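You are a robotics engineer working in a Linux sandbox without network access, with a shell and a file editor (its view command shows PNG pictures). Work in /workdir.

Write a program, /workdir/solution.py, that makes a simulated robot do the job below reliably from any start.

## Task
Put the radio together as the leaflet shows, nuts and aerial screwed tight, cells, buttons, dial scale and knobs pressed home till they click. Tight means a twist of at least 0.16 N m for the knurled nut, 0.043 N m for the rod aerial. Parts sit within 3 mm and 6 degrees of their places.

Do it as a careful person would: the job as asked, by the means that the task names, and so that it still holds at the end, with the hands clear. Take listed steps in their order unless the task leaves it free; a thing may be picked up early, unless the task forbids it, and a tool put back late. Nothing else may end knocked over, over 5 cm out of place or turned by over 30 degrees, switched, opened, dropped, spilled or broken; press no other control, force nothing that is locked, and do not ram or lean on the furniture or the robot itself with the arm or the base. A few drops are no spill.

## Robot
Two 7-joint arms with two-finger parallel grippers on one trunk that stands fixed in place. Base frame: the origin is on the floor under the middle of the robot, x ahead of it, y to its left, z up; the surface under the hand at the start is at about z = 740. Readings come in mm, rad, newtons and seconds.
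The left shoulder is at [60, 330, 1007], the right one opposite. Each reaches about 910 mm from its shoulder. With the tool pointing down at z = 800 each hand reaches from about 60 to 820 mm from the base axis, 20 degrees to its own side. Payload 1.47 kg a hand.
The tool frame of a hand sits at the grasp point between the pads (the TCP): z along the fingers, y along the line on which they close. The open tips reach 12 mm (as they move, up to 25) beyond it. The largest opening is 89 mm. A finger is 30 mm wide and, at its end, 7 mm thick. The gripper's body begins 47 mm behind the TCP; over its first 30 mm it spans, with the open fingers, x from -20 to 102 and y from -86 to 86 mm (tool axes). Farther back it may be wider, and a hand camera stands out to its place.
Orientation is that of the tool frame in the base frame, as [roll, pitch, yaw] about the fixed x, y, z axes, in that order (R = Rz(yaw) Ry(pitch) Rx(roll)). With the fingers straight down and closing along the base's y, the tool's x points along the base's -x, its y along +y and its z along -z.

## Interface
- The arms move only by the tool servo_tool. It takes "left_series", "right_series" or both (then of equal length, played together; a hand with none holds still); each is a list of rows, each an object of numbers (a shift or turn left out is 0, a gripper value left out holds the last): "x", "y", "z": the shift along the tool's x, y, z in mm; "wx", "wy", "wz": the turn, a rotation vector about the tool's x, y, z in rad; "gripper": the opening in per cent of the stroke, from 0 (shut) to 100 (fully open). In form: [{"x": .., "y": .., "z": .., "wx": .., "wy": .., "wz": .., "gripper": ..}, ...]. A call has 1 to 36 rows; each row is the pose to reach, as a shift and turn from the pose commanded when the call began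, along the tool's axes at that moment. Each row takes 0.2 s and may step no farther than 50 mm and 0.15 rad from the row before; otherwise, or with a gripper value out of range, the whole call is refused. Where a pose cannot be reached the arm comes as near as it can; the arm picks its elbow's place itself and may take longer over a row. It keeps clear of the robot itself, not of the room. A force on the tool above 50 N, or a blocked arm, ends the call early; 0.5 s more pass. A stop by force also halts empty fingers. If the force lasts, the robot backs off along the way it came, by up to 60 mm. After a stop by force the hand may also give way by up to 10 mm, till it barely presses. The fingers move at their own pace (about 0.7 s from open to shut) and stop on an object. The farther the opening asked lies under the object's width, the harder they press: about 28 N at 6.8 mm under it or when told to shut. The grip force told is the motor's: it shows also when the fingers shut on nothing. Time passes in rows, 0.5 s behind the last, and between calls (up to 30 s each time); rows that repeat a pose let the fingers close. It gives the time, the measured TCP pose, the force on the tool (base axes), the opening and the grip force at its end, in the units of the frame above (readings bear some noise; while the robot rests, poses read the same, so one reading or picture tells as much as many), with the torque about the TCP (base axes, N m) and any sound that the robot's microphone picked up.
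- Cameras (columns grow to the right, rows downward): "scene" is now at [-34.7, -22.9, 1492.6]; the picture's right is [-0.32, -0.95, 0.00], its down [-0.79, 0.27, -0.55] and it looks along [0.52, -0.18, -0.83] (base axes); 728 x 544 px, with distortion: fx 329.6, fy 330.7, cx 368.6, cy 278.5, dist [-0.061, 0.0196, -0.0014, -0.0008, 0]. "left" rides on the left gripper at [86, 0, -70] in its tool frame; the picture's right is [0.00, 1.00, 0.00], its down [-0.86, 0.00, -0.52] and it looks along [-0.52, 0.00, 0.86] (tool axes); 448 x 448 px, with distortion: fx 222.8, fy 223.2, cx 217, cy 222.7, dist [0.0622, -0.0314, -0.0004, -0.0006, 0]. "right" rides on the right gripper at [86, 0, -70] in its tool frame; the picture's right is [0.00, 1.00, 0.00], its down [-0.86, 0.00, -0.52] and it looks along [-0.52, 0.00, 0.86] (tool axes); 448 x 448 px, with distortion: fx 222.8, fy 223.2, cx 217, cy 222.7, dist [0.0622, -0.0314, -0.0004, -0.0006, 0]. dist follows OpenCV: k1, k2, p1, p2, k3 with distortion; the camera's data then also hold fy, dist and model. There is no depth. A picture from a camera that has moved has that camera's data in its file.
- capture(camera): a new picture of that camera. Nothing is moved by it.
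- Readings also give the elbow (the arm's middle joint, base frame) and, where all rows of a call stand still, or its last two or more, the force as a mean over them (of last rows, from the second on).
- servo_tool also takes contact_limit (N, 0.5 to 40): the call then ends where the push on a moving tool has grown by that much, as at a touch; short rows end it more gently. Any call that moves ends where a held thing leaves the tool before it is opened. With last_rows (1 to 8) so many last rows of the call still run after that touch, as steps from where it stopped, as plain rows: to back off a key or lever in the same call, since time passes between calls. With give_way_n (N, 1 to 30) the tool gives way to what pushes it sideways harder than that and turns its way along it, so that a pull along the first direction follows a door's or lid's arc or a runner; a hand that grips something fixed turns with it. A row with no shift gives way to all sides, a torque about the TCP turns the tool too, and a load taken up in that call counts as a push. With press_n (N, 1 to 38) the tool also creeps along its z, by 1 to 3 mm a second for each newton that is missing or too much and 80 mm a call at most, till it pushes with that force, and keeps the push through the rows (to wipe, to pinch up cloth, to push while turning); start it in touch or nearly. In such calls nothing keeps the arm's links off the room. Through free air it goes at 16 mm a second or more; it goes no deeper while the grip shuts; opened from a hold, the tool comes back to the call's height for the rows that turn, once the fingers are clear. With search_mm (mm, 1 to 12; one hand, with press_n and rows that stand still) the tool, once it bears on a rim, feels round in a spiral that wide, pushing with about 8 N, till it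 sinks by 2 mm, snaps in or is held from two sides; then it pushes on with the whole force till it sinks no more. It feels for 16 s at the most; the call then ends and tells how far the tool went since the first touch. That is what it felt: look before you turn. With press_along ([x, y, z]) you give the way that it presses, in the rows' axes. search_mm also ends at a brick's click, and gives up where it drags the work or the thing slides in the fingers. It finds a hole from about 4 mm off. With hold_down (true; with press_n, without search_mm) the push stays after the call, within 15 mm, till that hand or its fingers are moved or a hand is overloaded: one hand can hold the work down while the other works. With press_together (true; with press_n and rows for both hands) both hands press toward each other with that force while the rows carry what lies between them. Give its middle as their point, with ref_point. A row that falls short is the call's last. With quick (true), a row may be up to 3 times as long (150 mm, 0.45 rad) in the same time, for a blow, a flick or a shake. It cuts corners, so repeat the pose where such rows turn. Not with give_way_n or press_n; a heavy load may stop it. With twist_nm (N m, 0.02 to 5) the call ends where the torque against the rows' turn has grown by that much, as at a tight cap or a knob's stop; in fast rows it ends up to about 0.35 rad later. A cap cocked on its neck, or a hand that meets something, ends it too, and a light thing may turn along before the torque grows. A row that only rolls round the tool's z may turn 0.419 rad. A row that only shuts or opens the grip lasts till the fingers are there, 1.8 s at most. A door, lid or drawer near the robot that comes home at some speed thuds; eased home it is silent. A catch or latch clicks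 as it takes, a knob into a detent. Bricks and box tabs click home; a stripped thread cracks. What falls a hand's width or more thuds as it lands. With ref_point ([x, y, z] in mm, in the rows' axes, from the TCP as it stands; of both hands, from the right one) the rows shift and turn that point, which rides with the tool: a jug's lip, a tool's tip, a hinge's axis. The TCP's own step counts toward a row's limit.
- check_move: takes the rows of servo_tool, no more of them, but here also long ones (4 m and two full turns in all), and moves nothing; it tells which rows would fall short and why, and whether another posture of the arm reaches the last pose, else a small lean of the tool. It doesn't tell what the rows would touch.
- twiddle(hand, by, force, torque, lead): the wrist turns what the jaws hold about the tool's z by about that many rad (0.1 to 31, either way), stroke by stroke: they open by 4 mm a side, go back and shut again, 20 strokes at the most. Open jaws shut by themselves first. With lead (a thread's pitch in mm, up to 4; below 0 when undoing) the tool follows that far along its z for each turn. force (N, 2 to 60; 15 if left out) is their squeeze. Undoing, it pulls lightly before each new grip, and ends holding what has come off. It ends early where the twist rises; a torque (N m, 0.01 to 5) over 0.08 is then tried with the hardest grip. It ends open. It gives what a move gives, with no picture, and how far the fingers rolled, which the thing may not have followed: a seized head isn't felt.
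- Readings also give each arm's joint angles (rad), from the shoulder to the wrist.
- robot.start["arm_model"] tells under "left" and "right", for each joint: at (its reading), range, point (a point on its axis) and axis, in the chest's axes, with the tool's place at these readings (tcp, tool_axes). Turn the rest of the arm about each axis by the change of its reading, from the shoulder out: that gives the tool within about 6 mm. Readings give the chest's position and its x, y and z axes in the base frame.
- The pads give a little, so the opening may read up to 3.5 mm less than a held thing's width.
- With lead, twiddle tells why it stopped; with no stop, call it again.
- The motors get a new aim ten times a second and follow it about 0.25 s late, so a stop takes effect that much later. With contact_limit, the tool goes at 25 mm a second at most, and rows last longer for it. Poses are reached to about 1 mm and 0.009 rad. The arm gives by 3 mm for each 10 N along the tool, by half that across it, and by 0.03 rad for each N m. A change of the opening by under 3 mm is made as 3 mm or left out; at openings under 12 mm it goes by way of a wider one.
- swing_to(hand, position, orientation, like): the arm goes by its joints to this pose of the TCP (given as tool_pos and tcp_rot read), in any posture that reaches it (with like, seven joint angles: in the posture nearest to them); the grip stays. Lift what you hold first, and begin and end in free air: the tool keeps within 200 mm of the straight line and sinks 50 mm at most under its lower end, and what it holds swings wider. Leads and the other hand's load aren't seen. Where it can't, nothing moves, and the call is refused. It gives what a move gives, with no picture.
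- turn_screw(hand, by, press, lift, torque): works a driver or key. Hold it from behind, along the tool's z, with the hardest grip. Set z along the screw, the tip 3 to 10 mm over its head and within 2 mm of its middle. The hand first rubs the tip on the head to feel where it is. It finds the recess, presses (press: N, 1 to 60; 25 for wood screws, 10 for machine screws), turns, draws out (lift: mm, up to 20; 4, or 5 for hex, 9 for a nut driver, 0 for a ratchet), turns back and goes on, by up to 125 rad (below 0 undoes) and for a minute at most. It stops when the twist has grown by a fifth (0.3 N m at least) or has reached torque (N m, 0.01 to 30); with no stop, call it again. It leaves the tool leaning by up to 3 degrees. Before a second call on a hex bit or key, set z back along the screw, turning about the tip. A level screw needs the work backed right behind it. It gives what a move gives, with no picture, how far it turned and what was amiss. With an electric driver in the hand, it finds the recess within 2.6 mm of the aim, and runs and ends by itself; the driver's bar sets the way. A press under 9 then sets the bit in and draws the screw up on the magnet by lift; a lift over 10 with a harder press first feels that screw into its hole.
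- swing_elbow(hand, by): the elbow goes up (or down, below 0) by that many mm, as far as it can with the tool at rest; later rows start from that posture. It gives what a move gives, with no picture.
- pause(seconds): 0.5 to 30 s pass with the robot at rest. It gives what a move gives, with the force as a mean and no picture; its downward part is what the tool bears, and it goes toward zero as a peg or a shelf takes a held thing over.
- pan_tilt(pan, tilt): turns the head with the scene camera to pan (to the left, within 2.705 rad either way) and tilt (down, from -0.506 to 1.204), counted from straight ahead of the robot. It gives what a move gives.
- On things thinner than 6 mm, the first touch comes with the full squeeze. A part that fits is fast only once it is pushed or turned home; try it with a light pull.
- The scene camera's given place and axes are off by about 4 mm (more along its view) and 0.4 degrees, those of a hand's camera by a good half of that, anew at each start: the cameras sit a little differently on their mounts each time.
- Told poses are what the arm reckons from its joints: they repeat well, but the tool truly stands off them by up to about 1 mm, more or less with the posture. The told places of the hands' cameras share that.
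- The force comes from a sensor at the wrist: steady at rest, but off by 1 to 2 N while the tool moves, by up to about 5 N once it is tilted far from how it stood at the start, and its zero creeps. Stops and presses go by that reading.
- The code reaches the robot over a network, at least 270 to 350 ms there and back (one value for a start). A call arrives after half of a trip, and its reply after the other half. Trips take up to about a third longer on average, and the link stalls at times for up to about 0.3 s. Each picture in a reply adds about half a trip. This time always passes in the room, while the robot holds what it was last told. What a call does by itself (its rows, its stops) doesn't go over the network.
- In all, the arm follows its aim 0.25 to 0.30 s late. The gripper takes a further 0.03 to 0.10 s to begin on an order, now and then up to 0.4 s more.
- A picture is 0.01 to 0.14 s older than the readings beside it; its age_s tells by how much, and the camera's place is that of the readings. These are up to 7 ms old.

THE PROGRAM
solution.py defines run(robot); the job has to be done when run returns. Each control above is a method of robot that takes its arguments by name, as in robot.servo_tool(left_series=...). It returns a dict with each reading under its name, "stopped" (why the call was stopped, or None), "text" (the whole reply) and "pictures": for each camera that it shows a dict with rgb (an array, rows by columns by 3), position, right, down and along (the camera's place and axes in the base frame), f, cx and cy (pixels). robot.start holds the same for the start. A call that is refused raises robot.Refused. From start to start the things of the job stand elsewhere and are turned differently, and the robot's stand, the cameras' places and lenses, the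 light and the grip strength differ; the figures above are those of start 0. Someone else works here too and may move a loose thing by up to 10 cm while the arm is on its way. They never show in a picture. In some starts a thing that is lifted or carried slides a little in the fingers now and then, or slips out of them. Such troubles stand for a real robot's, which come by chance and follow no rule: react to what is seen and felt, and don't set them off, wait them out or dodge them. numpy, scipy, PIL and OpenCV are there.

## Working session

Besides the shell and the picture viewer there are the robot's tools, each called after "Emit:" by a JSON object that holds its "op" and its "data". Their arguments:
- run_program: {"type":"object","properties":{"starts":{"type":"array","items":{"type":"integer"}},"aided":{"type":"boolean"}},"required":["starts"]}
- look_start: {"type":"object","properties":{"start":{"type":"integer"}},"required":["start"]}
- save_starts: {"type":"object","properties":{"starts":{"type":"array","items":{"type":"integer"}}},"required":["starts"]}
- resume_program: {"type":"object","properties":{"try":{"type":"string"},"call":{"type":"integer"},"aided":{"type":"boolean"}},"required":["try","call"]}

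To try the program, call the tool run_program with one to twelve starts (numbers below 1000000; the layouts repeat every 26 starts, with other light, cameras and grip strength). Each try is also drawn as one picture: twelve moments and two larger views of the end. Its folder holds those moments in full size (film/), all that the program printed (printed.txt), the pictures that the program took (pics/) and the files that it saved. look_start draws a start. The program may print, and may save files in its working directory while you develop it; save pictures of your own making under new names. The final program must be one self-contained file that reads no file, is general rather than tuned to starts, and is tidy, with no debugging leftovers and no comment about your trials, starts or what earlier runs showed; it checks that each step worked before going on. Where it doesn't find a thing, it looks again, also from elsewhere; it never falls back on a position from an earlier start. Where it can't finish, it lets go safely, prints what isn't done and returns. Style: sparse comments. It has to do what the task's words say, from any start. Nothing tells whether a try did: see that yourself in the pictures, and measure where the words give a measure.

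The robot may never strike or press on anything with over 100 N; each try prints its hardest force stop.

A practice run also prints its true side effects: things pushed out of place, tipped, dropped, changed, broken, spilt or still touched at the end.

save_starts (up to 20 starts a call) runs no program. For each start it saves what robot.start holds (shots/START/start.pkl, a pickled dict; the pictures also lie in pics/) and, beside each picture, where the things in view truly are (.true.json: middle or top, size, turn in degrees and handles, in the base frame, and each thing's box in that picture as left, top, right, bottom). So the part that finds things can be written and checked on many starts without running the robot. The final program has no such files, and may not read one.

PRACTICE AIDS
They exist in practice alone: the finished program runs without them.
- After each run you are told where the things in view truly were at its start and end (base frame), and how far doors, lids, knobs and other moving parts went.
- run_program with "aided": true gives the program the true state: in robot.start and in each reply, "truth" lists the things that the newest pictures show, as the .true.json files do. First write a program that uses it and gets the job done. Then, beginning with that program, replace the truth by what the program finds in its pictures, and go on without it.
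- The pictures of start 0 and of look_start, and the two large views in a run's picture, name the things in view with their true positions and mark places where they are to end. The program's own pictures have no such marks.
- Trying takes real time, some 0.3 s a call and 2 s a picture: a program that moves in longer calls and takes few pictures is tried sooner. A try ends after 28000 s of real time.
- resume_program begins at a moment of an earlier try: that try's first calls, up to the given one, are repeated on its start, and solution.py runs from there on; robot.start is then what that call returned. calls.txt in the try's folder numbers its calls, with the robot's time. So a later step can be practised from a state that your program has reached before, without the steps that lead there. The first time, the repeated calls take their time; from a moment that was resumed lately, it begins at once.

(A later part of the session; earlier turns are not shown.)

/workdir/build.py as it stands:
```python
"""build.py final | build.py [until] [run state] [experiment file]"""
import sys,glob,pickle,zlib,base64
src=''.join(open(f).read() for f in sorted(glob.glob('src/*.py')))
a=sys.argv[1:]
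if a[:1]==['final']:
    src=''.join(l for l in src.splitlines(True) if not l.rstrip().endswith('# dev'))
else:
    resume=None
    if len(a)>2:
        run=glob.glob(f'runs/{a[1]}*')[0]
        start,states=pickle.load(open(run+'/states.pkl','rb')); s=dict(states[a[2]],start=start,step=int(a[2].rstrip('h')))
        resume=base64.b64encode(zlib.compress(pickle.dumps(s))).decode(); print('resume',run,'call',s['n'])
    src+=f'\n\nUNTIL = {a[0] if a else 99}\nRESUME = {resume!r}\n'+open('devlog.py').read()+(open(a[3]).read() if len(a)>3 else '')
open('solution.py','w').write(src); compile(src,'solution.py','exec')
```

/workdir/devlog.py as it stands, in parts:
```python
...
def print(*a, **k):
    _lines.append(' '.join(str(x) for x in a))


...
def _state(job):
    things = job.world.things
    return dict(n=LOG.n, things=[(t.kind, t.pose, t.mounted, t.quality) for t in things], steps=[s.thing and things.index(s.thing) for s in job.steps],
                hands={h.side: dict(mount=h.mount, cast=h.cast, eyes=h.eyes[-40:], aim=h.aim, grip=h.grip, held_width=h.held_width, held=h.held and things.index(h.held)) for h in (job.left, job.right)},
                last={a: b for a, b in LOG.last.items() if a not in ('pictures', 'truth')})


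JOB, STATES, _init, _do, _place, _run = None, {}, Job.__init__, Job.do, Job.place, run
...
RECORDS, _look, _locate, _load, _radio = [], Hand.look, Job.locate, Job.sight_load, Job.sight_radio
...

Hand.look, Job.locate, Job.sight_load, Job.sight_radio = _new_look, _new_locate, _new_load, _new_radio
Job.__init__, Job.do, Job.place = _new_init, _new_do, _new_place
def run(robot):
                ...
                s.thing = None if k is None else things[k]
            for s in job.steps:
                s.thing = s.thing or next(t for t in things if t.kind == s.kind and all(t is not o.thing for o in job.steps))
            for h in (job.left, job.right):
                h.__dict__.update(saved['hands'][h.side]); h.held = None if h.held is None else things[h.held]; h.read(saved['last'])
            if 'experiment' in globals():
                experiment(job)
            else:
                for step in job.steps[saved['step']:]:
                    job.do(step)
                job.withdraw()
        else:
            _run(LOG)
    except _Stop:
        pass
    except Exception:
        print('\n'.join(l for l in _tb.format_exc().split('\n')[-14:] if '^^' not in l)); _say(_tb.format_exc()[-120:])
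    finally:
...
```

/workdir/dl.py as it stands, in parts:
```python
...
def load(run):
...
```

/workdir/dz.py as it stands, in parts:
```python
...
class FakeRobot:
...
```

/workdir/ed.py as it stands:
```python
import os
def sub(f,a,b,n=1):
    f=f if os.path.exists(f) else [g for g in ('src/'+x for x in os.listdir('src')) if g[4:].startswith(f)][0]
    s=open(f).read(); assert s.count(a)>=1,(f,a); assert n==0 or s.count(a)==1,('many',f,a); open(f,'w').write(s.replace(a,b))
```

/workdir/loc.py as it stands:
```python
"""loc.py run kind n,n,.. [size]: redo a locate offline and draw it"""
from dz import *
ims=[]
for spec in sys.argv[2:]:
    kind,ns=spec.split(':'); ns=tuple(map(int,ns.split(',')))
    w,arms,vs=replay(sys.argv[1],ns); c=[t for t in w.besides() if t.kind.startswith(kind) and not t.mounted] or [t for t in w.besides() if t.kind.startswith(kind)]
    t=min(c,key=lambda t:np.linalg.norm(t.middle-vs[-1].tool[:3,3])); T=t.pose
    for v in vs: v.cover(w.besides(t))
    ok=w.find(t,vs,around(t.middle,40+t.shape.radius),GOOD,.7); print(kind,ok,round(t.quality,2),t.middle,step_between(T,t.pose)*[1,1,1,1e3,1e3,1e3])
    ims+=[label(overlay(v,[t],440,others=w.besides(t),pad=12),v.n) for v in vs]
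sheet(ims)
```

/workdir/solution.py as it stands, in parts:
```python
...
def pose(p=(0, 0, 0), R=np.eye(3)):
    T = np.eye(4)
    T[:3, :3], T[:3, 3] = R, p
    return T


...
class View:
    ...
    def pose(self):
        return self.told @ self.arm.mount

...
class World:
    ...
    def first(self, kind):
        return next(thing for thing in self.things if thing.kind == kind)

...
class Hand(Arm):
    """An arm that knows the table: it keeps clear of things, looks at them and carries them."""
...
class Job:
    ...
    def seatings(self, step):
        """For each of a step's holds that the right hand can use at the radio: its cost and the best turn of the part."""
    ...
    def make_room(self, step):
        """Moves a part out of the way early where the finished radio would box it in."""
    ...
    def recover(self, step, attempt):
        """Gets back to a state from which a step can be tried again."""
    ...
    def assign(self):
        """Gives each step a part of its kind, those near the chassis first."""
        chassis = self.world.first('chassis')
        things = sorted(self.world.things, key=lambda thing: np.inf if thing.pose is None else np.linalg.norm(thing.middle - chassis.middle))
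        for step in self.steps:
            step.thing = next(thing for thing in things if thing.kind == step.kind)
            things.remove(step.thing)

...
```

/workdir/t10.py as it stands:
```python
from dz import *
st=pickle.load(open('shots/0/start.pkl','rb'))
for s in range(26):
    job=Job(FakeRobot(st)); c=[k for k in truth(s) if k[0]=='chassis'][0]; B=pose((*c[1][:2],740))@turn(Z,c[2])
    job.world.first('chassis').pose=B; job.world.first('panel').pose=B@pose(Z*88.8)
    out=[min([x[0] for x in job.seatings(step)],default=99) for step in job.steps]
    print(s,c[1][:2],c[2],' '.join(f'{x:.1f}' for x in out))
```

```bash
cd /workdir && python3 - <<'E'
from ed import *
sub('devlog.py',"""Hand.look, Job.locate, Job.sight_load, Job.sight_radio = _new""","""def _new_recover(self, step, attempt):
    STATES[f'{self.steps.index(step)}r{attempt}'] = _state(self)
    return _recover(self, step, attempt)


def _new_inspect(self, step):
    try:
        return _inspect(self, step)
    finally:
        RECORDS.append(('inspect', JOB.world.things.index(step.thing), [LOG.n], [(t.kind, t.pose, t.mounted) for t in JOB.world.things]))


_recover, Job.recover, _inspect, Job.inspect = Job.recover, _new_recover, Job.inspect, _new_inspect
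Hand.look, Job.locate, Job.sight_load, Job.sight_radio = _new""")
sub('build.py',"step=int(a[2].rstrip('h')))","step=int(a[2].split('r')[0].rstrip('h')),again='r' in a[2])")
sub('devlog.py',"""            else:
                for step in job.steps[saved""","""            else:
                if saved['again']: job.recover(job.steps[saved['step']], 1)
                for step in job.steps[saved""")
sub('t10.py',"job.world.first('panel').pose=B@pose(Z*88.8)","job.world.first('chassis').mounted=True")
E
python3 build.py && python3 t10.py | sed -n '9p;21p'; python3 -m pyflakes solution.py 2>/dev/null | head
cat > q.py <<'E'
from dz import *
# offline: the pre-clearing decision and the bore test
st=pickle.load(open('shots/0/start.pkl','rb'))
for f in sorted(glob.glob('tmp/world_*.pkl')):
    ths,m=pickle.load(open(f,'rb')); job=Job(FakeRobot(st))
    for t,(k,T) in zip(job.world.things,ths): t.pose=T
    job.world.first('chassis').mounted=True; job.assign(); print(f); job.fetch=lambda step: print('    FETCH',step.kind); t0=time.time()
    for step in job.steps[9:]: job.make_room(step)
    print('  ',round(time.time()-t0),[round(min([x[0] for x in job.seatings(s)],default=99),1) for s in job.steps])
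E
python3 q.py | tr '\n' ' ' | sed 's/tmp\//\n/g; s/  */ /g'; python3 loc.py 023 red:481,483 red:487,489
```

```text
8 (366.0, -276.0) 145.0 0.2 0.1 0.2 0.1 0.8 0.7 1.4 0.2 0.1 0.1 0.1 0.1 0.2 0.1 0.1 0.2 0.1 0.1 0.1 0.2
20 (439.0, -325.0) 38.0 0.1 0.1 0.1 0.0 0.4 0.3 1.1 0.1 0.1 0.1 0.1 0.1 0.0 0.1 0.1 0.1 0.1 0.1 0.0 0.0

world_0.pkl room panel 1.1 1.1 room handle 0.0 0.9 room nut 0.0 0.0 room nut 0.0 0.0 room yellow button 0.2 0.2 room blue button 0.1 0.4 room volume knob 0.1 0.4 room aerial 0.0 0.0 3 [np.float64(0.0), np.float64(0.0), np.float64(0.0), np.float64(0.0), np.float64(0.0), np.float64(0.0), np.float64(0.0), np.float64(0.0), np.float64(0.0), np.float64(0.0), np.float64(0.0), np.float64(0.0), np.float64(0.0), np.float64(0.0), np.float64(0.0), np.float64(0.0), np.float64(0.0), np.float64(0.0), np.float64(0.0), np.float64(0.0)] 
world_1.pkl room panel 1.2 1.2 room handle 0.0 0.0 room blue button 0.1 0.1 room volume knob 0.0 0.0 1 [np.float64(0.1), np.float64(0.1), np.float64(0.1), np.float64(0.1), np.float64(0.1), np.float64(0.1), np.float64(0.1), np.float64(0.1), np.float64(0.0), np.float64(0.1), np.float64(0.1), np.float64(0.0), np.float64(0.1), np.float64(0.0), np.float64(0.0), np.float64(0.0), np.float64(0.1), np.float64(0.0), np.float64(0.1), np.float64(0.1)] 
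world_10.pkl room panel 1.4 1.4 room handle 0.0 0.2 room nut 0.1 0.4 room nut 10.3 10.3 room blue button 0.5 0.5 room dial scale 1.8 1.8 room aerial 0.0 0.0 6 [np.float64(0.1), np.float64(0.0), np.float64(0.0), np.float64(0.1), np.float64(0.0), np.float64(0.0), np.float64(0.0), np.float64(0.0), np.float64(0.0), np.float64(0.0), np.float64(0.0), np.float64(0.0), np.float64(0.0), np.float64(0.0), np.float64(0.0), np.float64(0.0), np.float64(0.0), np.float64(0.0), np.float64(0.0), np.float64(0.0)] 
world_16.pkl room panel 1.1 1.1 room handle 0.1 0.1 room aerial 0.0 0.0 0 [np.float64(0.1), np.float64(0.1), np.float64(0.0), np.float64(0.0), np.float64(0.2), np.float64(0.2), np.float64(0.5), np.float64(0.0), np.float64(0.0), np.float64(0.0), np.float64(0.0), np.float64(0.1), np.float64(0.0), np.float64(0.1), np.float64(0.1), np.float64(0.1), np.float64(0.1), np.float64(0.1), np.float64(0.0), np.float64(0.0)] 
world_17.pkl room panel 1.2 1.2 room handle 0.0 0.0 room nut 0.1 0.4 room red button 0.0 0.0 room volume knob 0.0 0.0 room tuning knob 0.0 0.1 1 [np.float64(0.6), np.float64(0.4), np.float64(0.1), np.float64(0.1), np.float64(0.4), np.float64(0.3), np.float64(0.3), np.float64(0.1), np.float64(0.1), np.float64(0.1), np.float64(0.1), np.float64(0.5), np.float64(0.1), np.float64(0.3), np.float64(0.2), np.float64(0.2), np.float64(0.2), np.float64(0.3), np.float64(0.1), np.float64(0.1)] 
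world_18.pkl room panel 1.2 1.2 room handle 0.1 0.1 room yellow button 0.0 0.1 room blue button 0.0 0.0 room tuning knob 0.1 0.1 room aerial 0.1 0.1 1 [np.float64(0.0), np.float64(0.0), np.float64(0.0), np.float64(0.0), np.float64(0.1), np.float64(0.1), np.float64(0.1), np.float64(0.0), np.float64(0.0), np.float64(0.0), np.float64(0.0), np.float64(0.0), np.float64(0.0), np.float64(0.0), np.float64(0.0), np.float64(0.0), np.float64(0.0), np.float64(0.0), np.float64(0.0), np.float64(0.0)] 
world_19.pkl room handle 0.1 0.1 room red button 0.0 0.0 room yellow button 0.0 0.0 room aerial 0.0 0.0 1 [np.float64(0.1), np.float64(0.0), np.float64(0.0), np.float64(0.0), np.float64(0.1), np.float64(0.2), np.float64(0.2), np.float64(0.1), np.float64(0.0), np.float64(0.0), np.float64(0.0), np.float64(0.0), np.float64(0.0), np.float64(0.0), np.float64(0.0), np.float64(0.0), np.float64(0.0), np.float64(0.0), np.float64(0.0), np.float64(0.0)] 
world_21.pkl room handle 0.0 0.5 room nut 0.1 0.1 room yellow button 0.0 0.1 room volume knob 0.0 0.0 room tuning knob 0.0 0.0 room aerial 0.0 0.0 1 [np.float64(0.6), np.float64(0.0), np.float64(0.1), np.float64(0.1), np.float64(1.0), np.float64(0.2), np.float64(0.2), np.float64(0.0), np.float64(0.0), np.float64(0.0), np.float64(0.0), np.float64(0.0), np.float64(0.1), np.float64(0.0), np.float64(0.0), np.float64(0.1), np.float64(0.0), np.float64(0.0), np.float64(0.1), np.float64(0.1)] 
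world_25.pkl room panel 1.1 1.1 room handle 0.0 0.9 room nut 0.1 0.1 room tuning knob 0.1 0.1 room aerial 0.0 0.0 1 [np.float64(0.0), np.float64(0.0), np.float64(0.0), np.float64(0.0), np.float64(0.1), np.float64(0.1), np.float64(0.1), np.float64(0.0), np.float64(0.0), np.float64(0.0), np.float64(0.0), np.float64(0.0), np.float64(0.0), np.float64(0.0), np.float64(0.0), np.float64(0.0), np.float64(0.0), np.float64(0.0), np.float64(0.0), np.float64(0.0)] 
world_6.pkl room panel 1.2 1.2 room handle 0.0 0.0 room yellow button 0.0 0.0 room blue button 0.1 0.5 room tuning knob 0.1 0.1 room aerial 0.0 0.0 1 [np.float64(0.0), np.float64(0.0), np.float64(0.0), np.float64(0.0), np.float64(0.0), np.float64(0.0), np.float64(0.0), np.float64(0.0), np.float64(0.0), np.float64(0.0), np.float64(0.0), np.float64(0.0), np.float64(0.0), np.float64(0.0), np.float64(0.0), np.float64(0.0), np.float64(0.0), np.float64(0.0), np.float64(0.0), np.float64(0.0)] 
world_7.pkl room panel 1.2 1.2 room handle 0.0 0.0 room nut 0.0 0.0 room blue button 0.0 0.0 1 [np.float64(0.1), np.float64(0.0), np.float64(0.1), np.float64(0.1), np.float64(0.2), np.float64(0.2), np.float64(0.2), np.float64(0.1), np.float64(0.1), np.float64(0.1), np.float64(0.1), np.float64(0.1), np.float64(0.1), np.float64(0.1), np.float64(0.1), np.float64(0.1), np.float64(0.0), np.float64(0.0), np.float64(0.0), np.float64(0.1)] 
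world_9.pkl room panel 1.2 1.2 room handle 0.0 0.0 room blue button 0.0 0.0 room tuning knob 0.0 0.0 1 [np.float64(0.1), np.float64(0.1), np.float64(0.1), np.float64(0.1), np.float64(0.1), np.float64(0.0), np.float64(0.0), np.float64(0.1), np.float64(0.1), np.float64(0.1), np.float64(0.1), np.float64(0.0), np.float64(0.1), np.float64(0.0), np.float64(0.0), np.float64(0.0), np.float64(0.1), np.float64(0.1), np.float64(0.1), np.float64(0.1)] red True 0.61 [597.34 -67.72 754.3 ] [   -5.2     -1.53     0.      -0.      -0.   -1463.04]
red True 0.55 [597.9  -67.06 754.3 ] [   0.58    0.42    0.     -0.      0.   2035.69]
```

Emit:
{"op": "run_program", "data": {"starts": [1,2,3,4,5,6,7,8,9,10,11,12]}}

```text
start 1: the program ran to its end; ended at 280 s after 158 calls; force stops 0; side effects: none; picture: runs/026_start1/film.png
truly, at the start (base frame, mm): radio chassis middle [440.0, -455.0, 796.0], turned -162.0 degrees; transformer middle [705.0, -51.0, 751.0], turned 3.0 degrees; square speaker middle [755.0, 3.0, 750.0], turned 37.0 degrees; amplifier board middle [654.0, -113.0, 783.0], turned -90.0 degrees; tuner board middle [655.0, -189.0, 778.0], turned -90.0 degrees; ferrite rod middle [739.0, -244.0, 746.0], turned -79.0 degrees; radio cabinet middle [657.0, -698.0, 784.0], turned -41.0 degrees; control panel middle [382.0, -668.0, 750.0], turned -138.0 degrees; carrying handle middle [654.0, -407.0, 758.0], turned -94.0 degrees; radio cell middle [335.0, -75.0, 753.0], turned -140.0 degrees; radio cell middle [606.0, -231.0, 761.0], turned 173.0 degrees; radio cell middle [593.0, 103.0, 753.0], turned -7.0 degrees; knurled nut middle [704.0, -118.0, 746.0], turned 39.0 degrees; knurled nut middle [476.0, 52.0, 746.0], turned 94.0 degrees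; red band button middle [330.0, -8.0, 746.0], turned 137.0 degrees; yellow band button middle [515.0, -11.0, 754.0], turned -126.0 degrees
truly, at the end (base frame, mm): radio chassis middle [440.0, -455.0, 796.0], turned -162.0 degrees; transformer middle [705.0, -51.0, 751.0], turned 3.0 degrees; square speaker middle [755.0, 3.0, 750.0], turned 37.0 degrees; amplifier board middle [654.0, -113.0, 783.0], turned -90.0 degrees; tuner board middle [655.0, -189.0, 778.0], turned -90.0 degrees; ferrite rod middle [739.0, -244.0, 746.0], turned -79.0 degrees; radio cabinet middle [657.0, -698.0, 784.0], turned -41.0 degrees; control panel middle [382.0, -668.0, 750.0], turned -138.0 degrees; carrying handle middle [654.0, -407.0, 758.0], turned -94.0 degrees; radio cell middle [335.0, -75.0, 753.0], turned -140.0 degrees; radio cell middle [606.0, -231.0, 761.0], turned 173.0 degrees; radio cell middle [593.0, 103.0, 753.0], turned -7.0 degrees; knurled nut middle [476.0, 52.0, 746.0], turned 94.0 degrees; red band button middle [330.0, -8.0, 746.0], turned 137.0 degrees; yellow band button middle [515.0, -11.0, 754.0], turned -126.0 degrees; blue band button middle [351.0, -309.0, 746.0], turned 162.0 degrees
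0 done; transformer: the transformer is nowhere to be seen / transformer: the transformer is nowhere to be seen / transformer: the transformer is nowhere to be seen / transformer: the transformer is nowhere to be seen / transformer: the transformer is nowhere to be seen / transformer: the transformer is nowhere to be seen / Not done: transformer, speaker, amplifier, tuner, cell, cell, cell, ro ; real 315 cpu 40 calls 158 in calls 172

start 2: the program ran to its end; ended at 286 s after 157 calls; force stops 0; side effects: none; picture: runs/026_start2/film.png
truly, at the start (base frame, mm): radio chassis middle [501.0, -410.0, 796.0], turned -136.0 degrees; transformer middle [425.0, -288.0, 751.0], turned -162.0 degrees; square speaker middle [738.0, 25.0, 750.0], turned 171.0 degrees; amplifier board middle [654.0, -63.0, 783.0], turned -90.0 degrees; tuner board middle [655.0, -139.0, 778.0], turned -90.0 degrees; ferrite rod middle [590.0, -97.0, 754.0], turned 123.0 degrees; radio cabinet middle [764.0, -614.0, 784.0], turned -153.0 degrees; control panel middle [515.0, -677.0, 750.0], turned -174.0 degrees; carrying handle middle [647.0, -429.0, 758.0], turned -97.0 degrees; radio cell middle [572.0, 57.0, 761.0], turned 12.0 degrees; radio cell middle [537.0, 142.0, 753.0], turned -81.0 degrees; radio cell middle [704.0, 108.0, 753.0], turned -43.0 degrees; knurled nut middle [713.0, -351.0, 746.0], turned -113.0 degrees; knurled nut middle [329.0, -208.0, 746.0], turned 90.0 degrees; red band button middle [602.0, -186.0, 754.0], turned 52.0 degrees; yellow band button middle [691.0, -239.0, 746.0], turned 46.0 degrees
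truly, at the end (base frame, mm): radio chassis middle [501.0, -410.0, 796.0], turned -136.0 degrees; transformer middle [425.0, -288.0, 751.0], turned -162.0 degrees; square speaker middle [738.0, 25.0, 750.0], turned 171.0 degrees; amplifier board middle [654.0, -63.0, 783.0], turned -90.0 degrees; tuner board middle [655.0, -139.0, 778.0], turned -90.0 degrees; ferrite rod middle [590.0, -97.0, 754.0], turned 123.0 degrees; radio cabinet middle [764.0, -614.0, 784.0], turned -153.0 degrees; control panel middle [515.0, -677.0, 750.0], turned -174.0 degrees; carrying handle middle [647.0, -429.0, 758.0], turned -97.0 degrees; radio cell middle [572.0, 57.0, 761.0], turned 12.0 degrees; radio cell middle [537.0, 142.0, 753.0], turned -81.0 degrees; radio cell middle [704.0, 108.0, 753.0], turned -43.0 degrees; knurled nut middle [713.0, -351.0, 746.0], turned -113.0 degrees; knurled nut middle [329.0, -208.0, 746.0], turned 90.0 degrees; red band button middle [602.0, -186.0, 754.0], turned 52.0 degrees; yellow band button middle [691.0, -239.0, 746.0], turned 46.0 degrees
0 done; transformer: the transformer is nowhere to be seen / transformer: the transformer is nowhere to be seen / transformer: the transformer is nowhere to be seen / transformer: the transformer is nowhere to be seen / transformer: the transformer is nowhere to be seen / transformer: the transformer is nowhere to be seen / Not done: transformer, speaker, amplifier, tuner, cell, cell, cell, ro ; real 324 cpu 38 calls 157 in calls 177

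start 3: the program ran to its end; ended at 273 s after 157 calls; force stops 0; side effects: none; picture: runs/026_start3/film.png
truly, at the start (base frame, mm): radio chassis middle [529.0, -406.0, 796.0], turned -86.0 degrees; transformer middle [701.0, -393.0, 751.0], turned -133.0 degrees; square speaker middle [551.0, 13.0, 758.0], turned -154.0 degrees; amplifier board middle [654.0, -113.0, 783.0], turned -90.0 degrees; tuner board middle [655.0, -189.0, 778.0], turned -90.0 degrees; ferrite rod middle [798.0, -28.0, 746.0], turned 81.0 degrees; radio cabinet middle [703.0, -673.0, 784.0], turned -103.0 degrees; control panel middle [386.0, -711.0, 750.0], turned 10.0 degrees; carrying handle middle [645.0, -467.0, 758.0], turned -78.0 degrees; radio cell middle [752.0, -46.0, 753.0], turned 101.0 degrees; radio cell middle [316.0, 10.0, 753.0], turned 7.0 degrees; radio cell middle [535.0, -265.0, 761.0], turned 149.0 degrees; knurled nut middle [478.0, -95.0, 754.0], turned 171.0 degrees; knurled nut middle [404.0, -195.0, 746.0], turned 49.0 degrees; red band button middle [381.0, -22.0, 746.0], turned -15.0 degrees; yellow band button middle [405.0, 37.0, 746.0], turned -32.0 degrees
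truly, at the end (base frame, mm): radio chassis middle [529.0, -406.0, 796.0], turned -86.0 degrees; transformer middle [701.0, -393.0, 751.0], turned -133.0 degrees; square speaker middle [551.0, 13.0, 758.0], turned -154.0 degrees; amplifier board middle [654.0, -113.0, 783.0], turned -90.0 degrees; tuner board middle [655.0, -189.0, 778.0], turned -90.0 degrees; ferrite rod middle [798.0, -28.0, 746.0], turned 81.0 degrees; radio cabinet middle [703.0, -673.0, 784.0], turned -103.0 degrees; control panel middle [386.0, -711.0, 750.0], turned 10.0 degrees; carrying handle middle [645.0, -467.0, 758.0], turned -78.0 degrees; radio cell middle [752.0, -46.0, 753.0], turned 101.0 degrees; radio cell middle [316.0, 10.0, 753.0], turned 7.0 degrees; radio cell middle [535.0, -265.0, 761.0], turned 149.0 degrees; knurled nut middle [478.0, -95.0, 754.0], turned 171.0 degrees; knurled nut middle [404.0, -195.0, 746.0], turned 49.0 degrees; red band button middle [381.0, -22.0, 746.0], turned -15.0 degrees; yellow band button middle [405.0, 37.0, 746.0], turned -32.0 degrees
0 done; transformer: the transformer is nowhere to be seen / transformer: the transformer is nowhere to be seen / transformer: the transformer is nowhere to be seen / transformer: the transformer is nowhere to be seen / transformer: the transformer is nowhere to be seen / transformer: the transformer is nowhere to be seen / Not done: transformer, speaker, amplifier, tuner, cell, cell, cell, ro ; real 317 cpu 39 calls 157 in calls 174

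start 4: the program ran to its end; ended at 567 s after 322 calls; force stops 0; side effects: none; picture: runs/026_start4/film.png
truly, at the start (base frame, mm): radio chassis middle [552.0, -323.0, 796.0], turned -77.0 degrees; transformer middle [627.0, 58.0, 759.0], turned 24.0 degrees; square speaker middle [568.0, 41.0, 761.0], turned 81.0 degrees; amplifier board middle [654.0, -13.0, 783.0], turned -90.0 degrees; tuner board middle [655.0, -89.0, 778.0], turned -90.0 degrees; ferrite rod middle [505.0, 214.0, 746.0], turned 106.0 degrees; radio cabinet middle [632.0, -569.0, 784.0], turned -9.0 degrees; control panel middle [338.0, -487.0, 750.0], turned 80.0 degrees; carrying handle middle [359.0, -329.0, 758.0], turned 12.0 degrees; radio cell middle [364.0, 141.0, 753.0], turned -173.0 degrees; radio cell middle [715.0, -311.0, 753.0], turned -63.0 degrees; radio cell middle [285.0, -129.0, 753.0], turned -127.0 degrees; knurled nut middle [818.0, -60.0, 746.0], turned -162.0 degrees; knurled nut middle [772.0, -93.0, 746.0], turned 133.0 degrees; red band button middle [575.0, -120.0, 754.0], turned -179.0 degrees; yellow band button middle [285.0, 46.0, 746.0], turned -171.0 degrees
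truly, at the end (base frame, mm): radio chassis middle [382.0, -3.0, 801.0], turned -119.0 degrees; transformer middle [405.0, 33.0, 767.0], turned -119.0 degrees; square speaker middle [379.0, 42.0, 784.0], turned -119.0 degrees; amplifier board middle [357.0, -32.0, 789.0], turned -119.0 degrees; tuner board middle [654.0, -89.0, 778.0], turned -90.0 degrees; ferrite rod middle [505.0, 214.0, 746.0], turned 106.0 degrees; radio cabinet middle [632.0, -569.0, 784.0], turned -9.0 degrees; control panel middle [338.0, -487.0, 750.0], turned 80.0 degrees; carrying handle middle [359.0, -329.0, 758.0], turned 12.0 degrees; radio cell middle [364.0, 141.0, 753.0], turned -173.0 degrees; radio cell middle [715.0, -311.0, 753.0], turned -63.0 degrees; radio cell middle [285.0, -129.0, 753.0], turned -127.0 degrees; knurled nut middle [818.0, -60.0, 746.0], turned -162.0 degrees; knurled nut middle [772.0, -93.0, 746.0], turned 133.0 degrees; red band button middle [575.0, -120.0, 754.0], turned -179.0 degrees; yellow band button middle [285.0, 46.0, 746.0], turned -171.0 degrees
2 done; transformer: the transformer slipped out of the right hand / transformer: the fingers met something over the transformer / transformer: the fingers met something over the transformer / amplifier: the amplifier does not go in / amplifier: the radio is not where it was / amplifier: the radio is not where it was / amplifier: the radio is not where it was / amplifier: the radio is not where it was / a ; real 599 cpu 56 calls 322 in calls 431

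start 5: the program ran to its end; ended at 723 s after 407 calls; force stops 0; side effects: none; picture: runs/026_start5/film.png
truly, at the start (base frame, mm): radio chassis middle [419.0, -288.0, 796.0], turned -67.0 degrees; transformer middle [732.0, 83.0, 751.0], turned 26.0 degrees; square speaker middle [360.0, 96.0, 750.0], turned -112.0 degrees; amplifier board middle [654.0, -13.0, 783.0], turned -90.0 degrees; tuner board middle [655.0, -89.0, 778.0], turned -90.0 degrees; ferrite rod middle [804.0, 28.0, 746.0], turned -160.0 degrees; radio cabinet middle [703.0, -617.0, 784.0], turned 100.0 degrees; control panel middle [431.0, -552.0, 750.0], turned -156.0 degrees; carrying handle middle [645.0, -295.0, 758.0], turned -90.0 degrees; radio cell middle [529.0, -120.0, 761.0], turned -35.0 degrees; radio cell middle [700.0, -281.0, 753.0], turned -56.0 degrees; radio cell middle [376.0, -142.0, 753.0], turned 52.0 degrees; knurled nut middle [364.0, -74.0, 746.0], turned 111.0 degrees; knurled nut middle [320.0, -127.0, 746.0], turned 157.0 degrees; red band button middle [460.0, 113.0, 754.0], turned -85.0 degrees; yellow band button middle [538.0, -344.0, 746.0], turned -47.0 degrees
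truly, at the end (base frame, mm): radio chassis middle [419.0, -287.0, 796.0], turned -66.0 degrees; transformer middle [403.0, -249.0, 762.0], turned 114.0 degrees; square speaker middle [381.0, -262.0, 780.0], turned 114.0 degrees; amplifier board middle [427.0, -325.0, 786.0], turned -66.0 degrees; tuner board middle [405.0, -337.0, 781.0], turned -66.0 degrees; ferrite rod middle [443.0, -278.0, 797.0], turned -66.0 degrees; radio cabinet middle [703.0, -617.0, 784.0], turned 100.0 degrees; control panel middle [431.0, -552.0, 750.0], turned -156.0 degrees; carrying handle middle [645.0, -295.0, 758.0], turned -90.0 degrees; radio cell middle [442.0, -277.0, 764.0], turned -68.0 degrees; radio cell middle [463.0, -326.0, 764.0], turned -66.0 degrees; radio cell middle [420.0, -228.0, 764.0], turned -67.0 degrees; knurled nut middle [364.0, -74.0, 746.0], turned 111.0 degrees; knurled nut middle [320.0, -127.0, 746.0], turned 157.0 degrees; red band button middle [461.0, 113.0, 754.0], turned -85.0 degrees; yellow band button middle [538.0, -344.0, 746.0], turned -47.0 degrees
8 done; rod: the fingers met something over the rod / rod: the fingers met something over the rod / rod: the fingers met something over the rod / cabinet: the front of the cabinet cannot be made out / cabinet: the front of the cabinet cannot be made out / cabinet: the front of the cabinet cannot be made out / cabinet: the front of the cabinet cannot be made out / cabinet: the front of the cabinet cannot b ; real 679 cpu 54 calls 407 in calls 512

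start 6: the program ran to its end; ended at 826 s after 506 calls; force stops 0; side effects: none; picture: runs/026_start6/film.png
truly, at the start (base frame, mm): radio chassis middle [537.0, -304.0, 796.0], turned -84.0 degrees; transformer middle [765.0, 36.0, 751.0], turned 123.0 degrees; square speaker middle [591.0, -129.0, 761.0], turned -171.0 degrees; amplifier board middle [654.0, -13.0, 783.0], turned -90.0 degrees; tuner board middle [655.0, -89.0, 778.0], turned -90.0 degrees; ferrite rod middle [411.0, -3.0, 749.0], turned 30.0 degrees; radio cabinet middle [722.0, -603.0, 784.0], turned 86.0 degrees; control panel middle [466.0, -537.0, 750.0], turned 15.0 degrees; carrying handle middle [664.0, -340.0, 758.0], turned 73.0 degrees; radio cell middle [828.0, 43.0, 753.0], turned -83.0 degrees; radio cell middle [421.0, 170.0, 753.0], turned -74.0 degrees; radio cell middle [393.0, 62.0, 753.0], turned 172.0 degrees; knurled nut middle [586.0, -42.0, 754.0], turned 101.0 degrees; knurled nut middle [324.0, -200.0, 746.0], turned -97.0 degrees; red band button middle [658.0, 185.0, 746.0], turned -40.0 degrees; yellow band button middle [481.0, -128.0, 754.0], turned 13.0 degrees
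truly, at the end (base frame, mm): radio chassis middle [537.0, -304.0, 796.0], turned -84.0 degrees; transformer middle [533.0, -263.0, 762.0], turned -84.0 degrees; square speaker middle [331.0, -420.0, 750.0], turned 120.0 degrees; amplifier board middle [654.0, -13.0, 783.0], turned -90.0 degrees; tuner board middle [655.0, -89.0, 778.0], turned -90.0 degrees; ferrite rod middle [411.0, -3.0, 749.0], turned 30.0 degrees; radio cabinet middle [722.0, -603.0, 784.0], turned 86.0 degrees; control panel middle [466.0, -537.0, 750.0], turned 15.0 degrees; carrying handle middle [664.0, -340.0, 758.0], turned 73.0 degrees; radio cell middle [828.0, 43.0, 753.0], turned -83.0 degrees; radio cell middle [421.0, 170.0, 753.0], turned -74.0 degrees; radio cell middle [393.0, 62.0, 753.0], turned 172.0 degrees; knurled nut middle [586.0, -42.0, 754.0], turned 101.0 degrees; knurled nut middle [324.0, -200.0, 746.0], turned -97.0 degrees; red band button middle [658.0, 185.0, 746.0], turned -40.0 degrees; yellow band button middle [481.0, -128.0, 754.0], turned 13.0 degrees
1 done; speaker: the speaker cannot be held as its place asks / speaker: the speaker cannot be held as its place asks / speaker: the speaker cannot be held as its place asks / speaker: the speaker cannot be held as its place asks / speaker: the speaker cannot be held as its place asks / speaker: the speaker cannot be held as its place asks / Not done: speaker, amplifier, tuner, cell, cell, cell, rod, cabi ; real 705 cpu 58 calls 506 in calls 545

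start 7: the program ran to its end; ended at 560 s after 308 calls; force stops 0; side effects: none; picture: runs/026_start7/film.png
truly, at the start (base frame, mm): radio chassis middle [443.0, -304.0, 796.0], turned 95.0 degrees; transformer middle [620.0, -26.0, 759.0], turned 87.0 degrees; square speaker middle [757.0, 74.0, 750.0], turned -121.0 degrees; amplifier board middle [654.0, -13.0, 783.0], turned -90.0 degrees; tuner board middle [655.0, -89.0, 778.0], turned -90.0 degrees; ferrite rod middle [534.0, 65.0, 754.0], turned -90.0 degrees; radio cabinet middle [698.0, -600.0, 784.0], turned 120.0 degrees; control panel middle [464.0, -510.0, 750.0], turned -49.0 degrees; carrying handle middle [658.0, -284.0, 758.0], turned -143.0 degrees; radio cell middle [623.0, 65.0, 761.0], turned 42.0 degrees; radio cell middle [561.0, 180.0, 753.0], turned 162.0 degrees; radio cell middle [595.0, -158.0, 761.0], turned -24.0 degrees; knurled nut middle [401.0, -143.0, 746.0], turned -88.0 degrees; knurled nut middle [323.0, -12.0, 746.0], turned -177.0 degrees; red band button middle [488.0, -48.0, 754.0], turned -56.0 degrees; yellow band button middle [439.0, 38.0, 748.0], turned -91.0 degrees
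truly, at the end (base frame, mm): radio chassis middle [443.0, -303.0, 796.0], turned 96.0 degrees; transformer middle [446.0, -345.0, 762.0], turned 95.0 degrees; square speaker middle [472.0, -338.0, 780.0], turned -84.0 degrees; amplifier board middle [447.0, -264.0, 786.0], turned 96.0 degrees; tuner board middle [472.0, -260.0, 781.0], turned 96.0 degrees; ferrite rod middle [419.0, -306.0, 797.0], turned 96.0 degrees; radio cabinet middle [698.0, -600.0, 784.0], turned 120.0 degrees; control panel middle [464.0, -510.0, 750.0], turned -49.0 degrees; carrying handle middle [658.0, -284.0, 758.0], turned -143.0 degrees; radio cell middle [418.0, -306.0, 764.0], turned 96.0 degrees; radio cell middle [413.0, -253.0, 764.0], turned 96.0 degrees; radio cell middle [424.0, -358.0, 764.0], turned 95.0 degrees; knurled nut middle [401.0, -143.0, 746.0], turned -88.0 degrees; knurled nut middle [323.0, -12.0, 746.0], turned -177.0 degrees; red band button middle [487.0, -48.0, 754.0], turned -56.0 degrees; yellow band button middle [439.0, 38.0, 748.0], turned -91.0 degrees
8 done; cabinet: the front of the cabinet cannot be made out / cabinet: the front of the cabinet cannot be made out / cabinet: the front of the cabinet cannot be made out / cabinet: the front of the cabinet cannot be made out / cabinet: the front of the cabinet cannot be made out / cabinet: the front of the cabinet cannot be made out / Not done: cabinet, panel, handle, nut, nut, red button, yellow button, ; real 565 cpu 40 calls 308 in calls 422

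start 8: the program ran to its end; ended at 527 s after 302 calls; force stops 0; side effects: none; picture: runs/026_start8/film.png
truly, at the start (base frame, mm): radio chassis middle [366.0, -276.0, 796.0], turned 145.0 degrees; transformer middle [427.0, 193.0, 751.0], turned -157.0 degrees; square speaker middle [672.0, 169.0, 750.0], turned -15.0 degrees; amplifier board middle [654.0, -13.0, 783.0], turned -90.0 degrees; tuner board middle [655.0, -89.0, 778.0], turned -90.0 degrees; ferrite rod middle [479.0, 41.0, 755.0], turned 17.0 degrees; radio cabinet middle [630.0, -578.0, 784.0], turned 12.0 degrees; control panel middle [426.0, -573.0, 750.0], turned 118.0 degrees; carrying handle middle [487.0, -419.0, 758.0], turned -19.0 degrees; radio cell middle [582.0, 31.0, 761.0], turned 93.0 degrees; radio cell middle [382.0, -137.0, 753.0], turned 90.0 degrees; radio cell middle [680.0, -306.0, 753.0], turned -100.0 degrees; knurled nut middle [579.0, -269.0, 746.0], turned 10.0 degrees; knurled nut middle [486.0, 90.0, 754.0], turned 145.0 degrees; red band button middle [561.0, 168.0, 746.0], turned -105.0 degrees; yellow band button middle [660.0, -208.0, 746.0], turned 10.0 degrees
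truly, at the end (base frame, mm): radio chassis middle [370.0, -277.0, 796.0], turned 145.0 degrees; transformer middle [403.0, -302.0, 762.0], turned -35.0 degrees; square speaker middle [415.0, -279.0, 780.0], turned -125.0 degrees; amplifier board middle [343.0, -248.0, 786.0], turned 145.0 degrees; tuner board middle [356.0, -227.0, 781.0], turned 145.0 degrees; ferrite rod middle [356.0, -298.0, 797.0], turned -36.0 degrees; radio cabinet middle [630.0, -578.0, 784.0], turned 12.0 degrees; control panel middle [426.0, -573.0, 750.0], turned 118.0 degrees; carrying handle middle [487.0, -419.0, 758.0], turned -19.0 degrees; radio cell middle [312.0, -266.0, 764.0], turned 145.0 degrees; radio cell middle [398.0, -328.0, 764.0], turned 144.0 degrees; radio cell middle [355.0, -297.0, 764.0], turned 144.0 degrees; knurled nut middle [579.0, -269.0, 746.0], turned 10.0 degrees; knurled nut middle [487.0, 90.0, 754.0], turned 145.0 degrees; red band button middle [561.0, 168.0, 746.0], turned -105.0 degrees; yellow band button middle [660.0, -208.0, 746.0], turned 10.0 degrees
8 done; cabinet: the front of the cabinet cannot be made out / cabinet: the front of the cabinet cannot be made out / cabinet: the front of the cabinet cannot be made out / cabinet: the front of the cabinet cannot be made out / cabinet: the front of the cabinet cannot be made out / cabinet: the front of the cabinet cannot be made out / Not done: cabinet, panel, handle, nut, nut, red button, yellow button, ; real 539 cpu 40 calls 302 in calls 402

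start 9: the program ran to its end; ended at 1513 s after 756 calls; force stops 0; side effects: none; picture: runs/026_start9/film.png
truly, at the start (base frame, mm): radio chassis middle [439.0, -345.0, 796.0], turned -112.0 degrees; transformer middle [584.0, 50.0, 759.0], turned 137.0 degrees; square speaker middle [689.0, 198.0, 750.0], turned -172.0 degrees; amplifier board middle [654.0, -13.0, 783.0], turned -90.0 degrees; tuner board middle [655.0, -89.0, 778.0], turned -90.0 degrees; ferrite rod middle [518.0, 98.0, 754.0], turned -98.0 degrees; radio cabinet middle [606.0, -547.0, 784.0], turned -82.0 degrees; control panel middle [427.0, -601.0, 750.0], turned 89.0 degrees; carrying handle middle [625.0, -221.0, 758.0], turned 8.0 degrees; radio cell middle [638.0, 171.0, 753.0], turned -50.0 degrees; radio cell middle [705.0, -77.0, 753.0], turned -104.0 degrees; radio cell middle [409.0, -48.0, 753.0], turned 147.0 degrees; knurled nut middle [770.0, 66.0, 746.0], turned -42.0 degrees; knurled nut middle [469.0, -9.0, 754.0], turned -98.0 degrees; red band button middle [551.0, -98.0, 754.0], turned 164.0 degrees; yellow band button middle [700.0, -173.0, 746.0], turned 129.0 degrees
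truly, at the end (base frame, mm): radio chassis middle [436.0, -338.0, 796.0], turned -121.0 degrees; radio cabinet middle [437.0, -339.0, 790.0], turned -121.0 degrees; control panel middle [437.0, -339.0, 839.0], turned -121.0 degrees; carrying handle middle [436.0, -339.0, 856.0], turned 59.0 degrees; knurled nut middle [398.0, -403.0, 854.0], turned 66.0 degrees; knurled nut middle [475.0, -274.0, 848.0], turned 59.0 degrees; red band button middle [489.0, -307.0, 845.0], turned 22.0 degrees; blue band button middle [463.0, -352.0, 845.0], turned -54.0 degrees; volume knob middle [443.0, -273.0, 847.0], turned -101.0 degrees; tuning knob middle [382.0, -376.0, 847.0], turned -169.0 degrees; dial scale middle [413.0, -325.0, 850.0], turned -121.0 degrees; rod aerial middle [439.0, -391.0, 895.0], turned -107.0 degrees; battery carton middle [455.0, 518.0, 748.0], turned -95.0 degrees; brown return box right front ear middle [438.0, 615.0, 741.0], turned to -0.0 degrees (shut 90.0, open 0.0); earphone case middle [580.0, 513.0, 750.0], turned -90.0 degrees; brown return box right side middle [528.0, 615.0, 741.0], turned to 0.0 degrees (shut 90.0, open 0.0)
truly, parts that move: brown return box right front ear turns from 90 (shut) to 0 (open) degrees: -0 at the start, -0 to -0 on the way, -0 at the end; brown return box right side turns from 90 (shut) to 0 (open) degrees: 0 at the start, 0 to 0 on the way, 0 at the end
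20 done; panel: the place has moved away under the hand / panel: the place has moved away under the hand / panel: the radio is not where it was / nut: the nut slipped out of the left hand ; real 1969 cpu 58 calls 756 in calls 1805

start 10: the program ran to its end; ended at 758 s after 426 calls; force stops 0; side effects: none; picture: runs/026_start10/film.png
truly, at the start (base frame, mm): radio chassis middle [540.0, -282.0, 796.0], turned -93.0 degrees; transformer middle [407.0, -76.0, 751.0], turned -83.0 degrees; square speaker middle [283.0, 143.0, 750.0], turned -137.0 degrees; amplifier board middle [654.0, -13.0, 783.0], turned -90.0 degrees; tuner board middle [655.0, -89.0, 778.0], turned -90.0 degrees; ferrite rod middle [413.0, -187.0, 746.0], turned -26.0 degrees; radio cabinet middle [667.0, -554.0, 784.0], turned 42.0 degrees; control panel middle [315.0, -374.0, 750.0], turned 56.0 degrees; carrying handle middle [653.0, -296.0, 758.0], turned -79.0 degrees; radio cell middle [549.0, -141.0, 761.0], turned -100.0 degrees; radio cell middle [702.0, 73.0, 758.0], turned -157.0 degrees; radio cell middle [774.0, 119.0, 753.0], turned 166.0 degrees; knurled nut middle [696.0, -120.0, 748.0], turned 146.0 degrees; knurled nut middle [439.0, -280.0, 746.0], turned 19.0 degrees; red band button middle [501.0, 65.0, 754.0], turned -40.0 degrees; yellow band button middle [560.0, 215.0, 746.0], turned -11.0 degrees
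truly, at the end (base frame, mm): radio chassis middle [539.0, -282.0, 796.0], turned -93.0 degrees; amplifier board middle [529.0, -319.0, 786.0], turned -93.0 degrees; ferrite rod middle [563.0, -283.0, 797.0], turned 87.0 degrees; radio cabinet middle [539.0, -281.0, 790.0], turned -94.0 degrees; control panel middle [451.0, -480.0, 750.0], turned 0.0 degrees; carrying handle middle [653.0, -296.0, 758.0], turned -79.0 degrees; radio cell middle [567.0, -230.0, 764.0], turned -94.0 degrees; radio cell middle [564.0, -283.0, 764.0], turned -93.0 degrees; radio cell middle [560.0, -336.0, 764.0], turned -93.0 degrees; knurled nut middle [696.0, -120.0, 748.0], turned 147.0 degrees; knurled nut middle [439.0, -280.0, 746.0], turned 19.0 degrees; red band button middle [500.0, 65.0, 754.0], turned -41.0 degrees; yellow band button middle [560.0, 215.0, 746.0], turned -11.0 degrees; blue band button middle [433.0, -100.0, 748.0], turned 93.0 degrees; volume knob middle [365.0, -35.0, 748.0], turned -21.0 degrees; tuning knob middle [678.0, 181.0, 748.0], turned 3.0 degrees
9 done; panel: the radio is not where it was / panel: the radio is not where it was / panel: the panel slipped out of the right hand / panel: the radio is not where it was / panel: the radio is not where it was / panel: the place has moved away under the hand / Not done: panel, handle, nut, nut, red button, yellow button, blue but ; real 756 cpu 54 calls 426 in calls 587

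start 11: the program ran to its end; ended at 271 s after 146 calls; force stops 0; side effects: none; picture: runs/026_start11/film.png
truly, at the start (base frame, mm): radio chassis middle [608.0, -351.0, 796.0], turned 66.0 degrees; transformer middle [339.0, 0.0, 751.0], turned -53.0 degrees; square speaker middle [691.0, 173.0, 750.0], turned -99.0 degrees; amplifier board middle [699.0, -20.0, 783.0], turned -90.0 degrees; tuner board middle [700.0, -96.0, 778.0], turned -90.0 degrees; ferrite rod middle [338.0, 130.0, 746.0], turned -44.0 degrees; radio cabinet middle [753.0, -603.0, 784.0], turned 124.0 degrees; control panel middle [561.0, -611.0, 750.0], turned 58.0 degrees; carrying handle middle [395.0, -331.0, 758.0], turned -45.0 degrees; radio cell middle [524.0, -49.0, 761.0], turned 20.0 degrees; radio cell middle [639.0, -145.0, 761.0], turned -73.0 degrees; radio cell middle [412.0, -86.0, 753.0], turned 107.0 degrees; knurled nut middle [770.0, 29.0, 746.0], turned -67.0 degrees; knurled nut middle [555.0, -220.0, 746.0], turned -145.0 degrees; red band button middle [498.0, -235.0, 746.0], turned -10.0 degrees; yellow band button middle [784.0, -151.0, 746.0], turned -49.0 degrees
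truly, at the end (base frame, mm): radio chassis middle [608.0, -351.0, 796.0], turned 66.0 degrees; transformer middle [339.0, 0.0, 751.0], turned -53.0 degrees; square speaker middle [691.0, 173.0, 750.0], turned -99.0 degrees; amplifier board middle [699.0, -20.0, 783.0], turned -90.0 degrees; tuner board middle [700.0, -96.0, 778.0], turned -90.0 degrees; ferrite rod middle [338.0, 130.0, 746.0], turned -44.0 degrees; radio cabinet middle [753.0, -603.0, 784.0], turned 124.0 degrees; control panel middle [561.0, -611.0, 750.0], turned 58.0 degrees; carrying handle middle [395.0, -331.0, 758.0], turned -45.0 degrees; radio cell middle [524.0, -49.0, 761.0], turned 20.0 degrees; radio cell middle [639.0, -145.0, 761.0], turned -73.0 degrees; radio cell middle [412.0, -86.0, 753.0], turned 107.0 degrees; knurled nut middle [770.0, 29.0, 746.0], turned -67.0 degrees; knurled nut middle [555.0, -220.0, 746.0], turned -145.0 degrees; red band button middle [498.0, -235.0, 746.0], turned -10.0 degrees; yellow band button middle [784.0, -151.0, 746.0], turned -49.0 degrees
0 done; transformer: the transformer is nowhere to be seen / transformer: the transformer is nowhere to be seen / transformer: the transformer is nowhere to be seen / transformer: the transformer is nowhere to be seen / Not done: transformer, speaker, amplifier, tuner, cell, cell, cell, ro ; real 306 cpu 39 calls 146 in calls 169

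start 12: the program ran to its end; ended at 1602 s after 909 calls; force stops 0; side effects: none; picture: runs/026_start12/film.png
truly, at the start (base frame, mm): radio chassis middle [538.0, -358.0, 796.0], turned -94.0 degrees; transformer middle [531.0, 179.0, 751.0], turned -72.0 degrees; square speaker middle [833.0, 34.0, 750.0], turned -111.0 degrees; amplifier board middle [695.0, -58.0, 783.0], turned -89.0 degrees; tuner board middle [697.0, -134.0, 778.0], turned -89.0 degrees; ferrite rod middle [384.0, -300.0, 746.0], turned -124.0 degrees; radio cabinet middle [781.0, -609.0, 784.0], turned 173.0 degrees; control panel middle [492.0, -625.0, 750.0], turned 119.0 degrees; carrying handle middle [661.0, -424.0, 758.0], turned -92.0 degrees; radio cell middle [604.0, 68.0, 761.0], turned 52.0 degrees; radio cell middle [358.0, -153.0, 753.0], turned -3.0 degrees; radio cell middle [714.0, -348.0, 753.0], turned 69.0 degrees; knurled nut middle [444.0, -409.0, 746.0], turned 39.0 degrees; knurled nut middle [661.0, 126.0, 746.0], turned 28.0 degrees; red band button middle [348.0, -75.0, 746.0], turned -124.0 degrees; yellow band button middle [367.0, -196.0, 746.0], turned 52.0 degrees
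truly, at the end (base frame, mm): radio chassis middle [551.0, -356.0, 796.0], turned -103.0 degrees; radio cabinet middle [551.0, -357.0, 790.0], turned -103.0 degrees; control panel middle [551.0, -356.0, 839.0], turned -103.0 degrees; carrying handle middle [550.0, -356.0, 856.0], turned 77.0 degrees; knurled nut middle [603.0, -289.0, 844.0], turned 109.0 degrees; knurled nut middle [534.0, -430.0, 848.0], turned -22.0 degrees; red band button middle [591.0, -310.0, 845.0], turned -171.0 degrees; volume knob middle [537.0, -292.0, 847.0], turned -124.0 degrees; tuning knob middle [699.0, 15.0, 756.0], turned 84.0 degrees; dial scale middle [524.0, -350.0, 850.0], turned -104.0 degrees; rod aerial middle [700.0, -194.0, 802.0], turned -89.0 degrees; battery carton middle [505.0, 468.0, 748.0], turned -95.0 degrees; brown return box right front ear middle [488.0, 565.0, 741.0], turned to -0.0 degrees (shut 90.0, open 0.0); brown return box inner wall middle [441.0, 678.0, 741.0], turned to 0.0 degrees (shut 90.0, open 0.0); brown return box wall top middle [465.0, 678.0, 741.0], turned to -0.0 degrees (shut 90.0, open 0.0); brown return box right side middle [578.0, 565.0, 741.0], turned to 0.0 degrees (shut 90.0, open 0.0)
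truly, parts that move: brown return box right front ear turns from 90 (shut) to 0 (open) degrees: -0 at the start, -0 to -0 on the way, -0 at the end; brown return box inner wall turns from 90 (shut) to 0 (open) degrees: 0 at the start, 0 to 0 on the way, 0 at the end; brown return box wall top turns from 90 (shut) to 0 (open) degrees: -0 at the start, -0 to -0 on the way, -0 at the end; brown return box right side turns from 90 (shut) to 0 (open) degrees: 0 at the start, 0 to 0 on the way, 0 at the end
18 done; panel: the place has moved away under the hand / red button: the red button does not go in / tuning knob: the tuning knob is nowhere to be seen / tuning knob: the tuning knob is nowhere to be seen / tuning knob: the tuning knob is nowhere to be seen / tuning knob: the tuning knob is nowhere to be seen / tuning knob: the tuning knob is nowhere to be seen / tuning knob: the tuning knob is nowhere to ; real 1907 cpu 64 calls 909 in calls 1750
```

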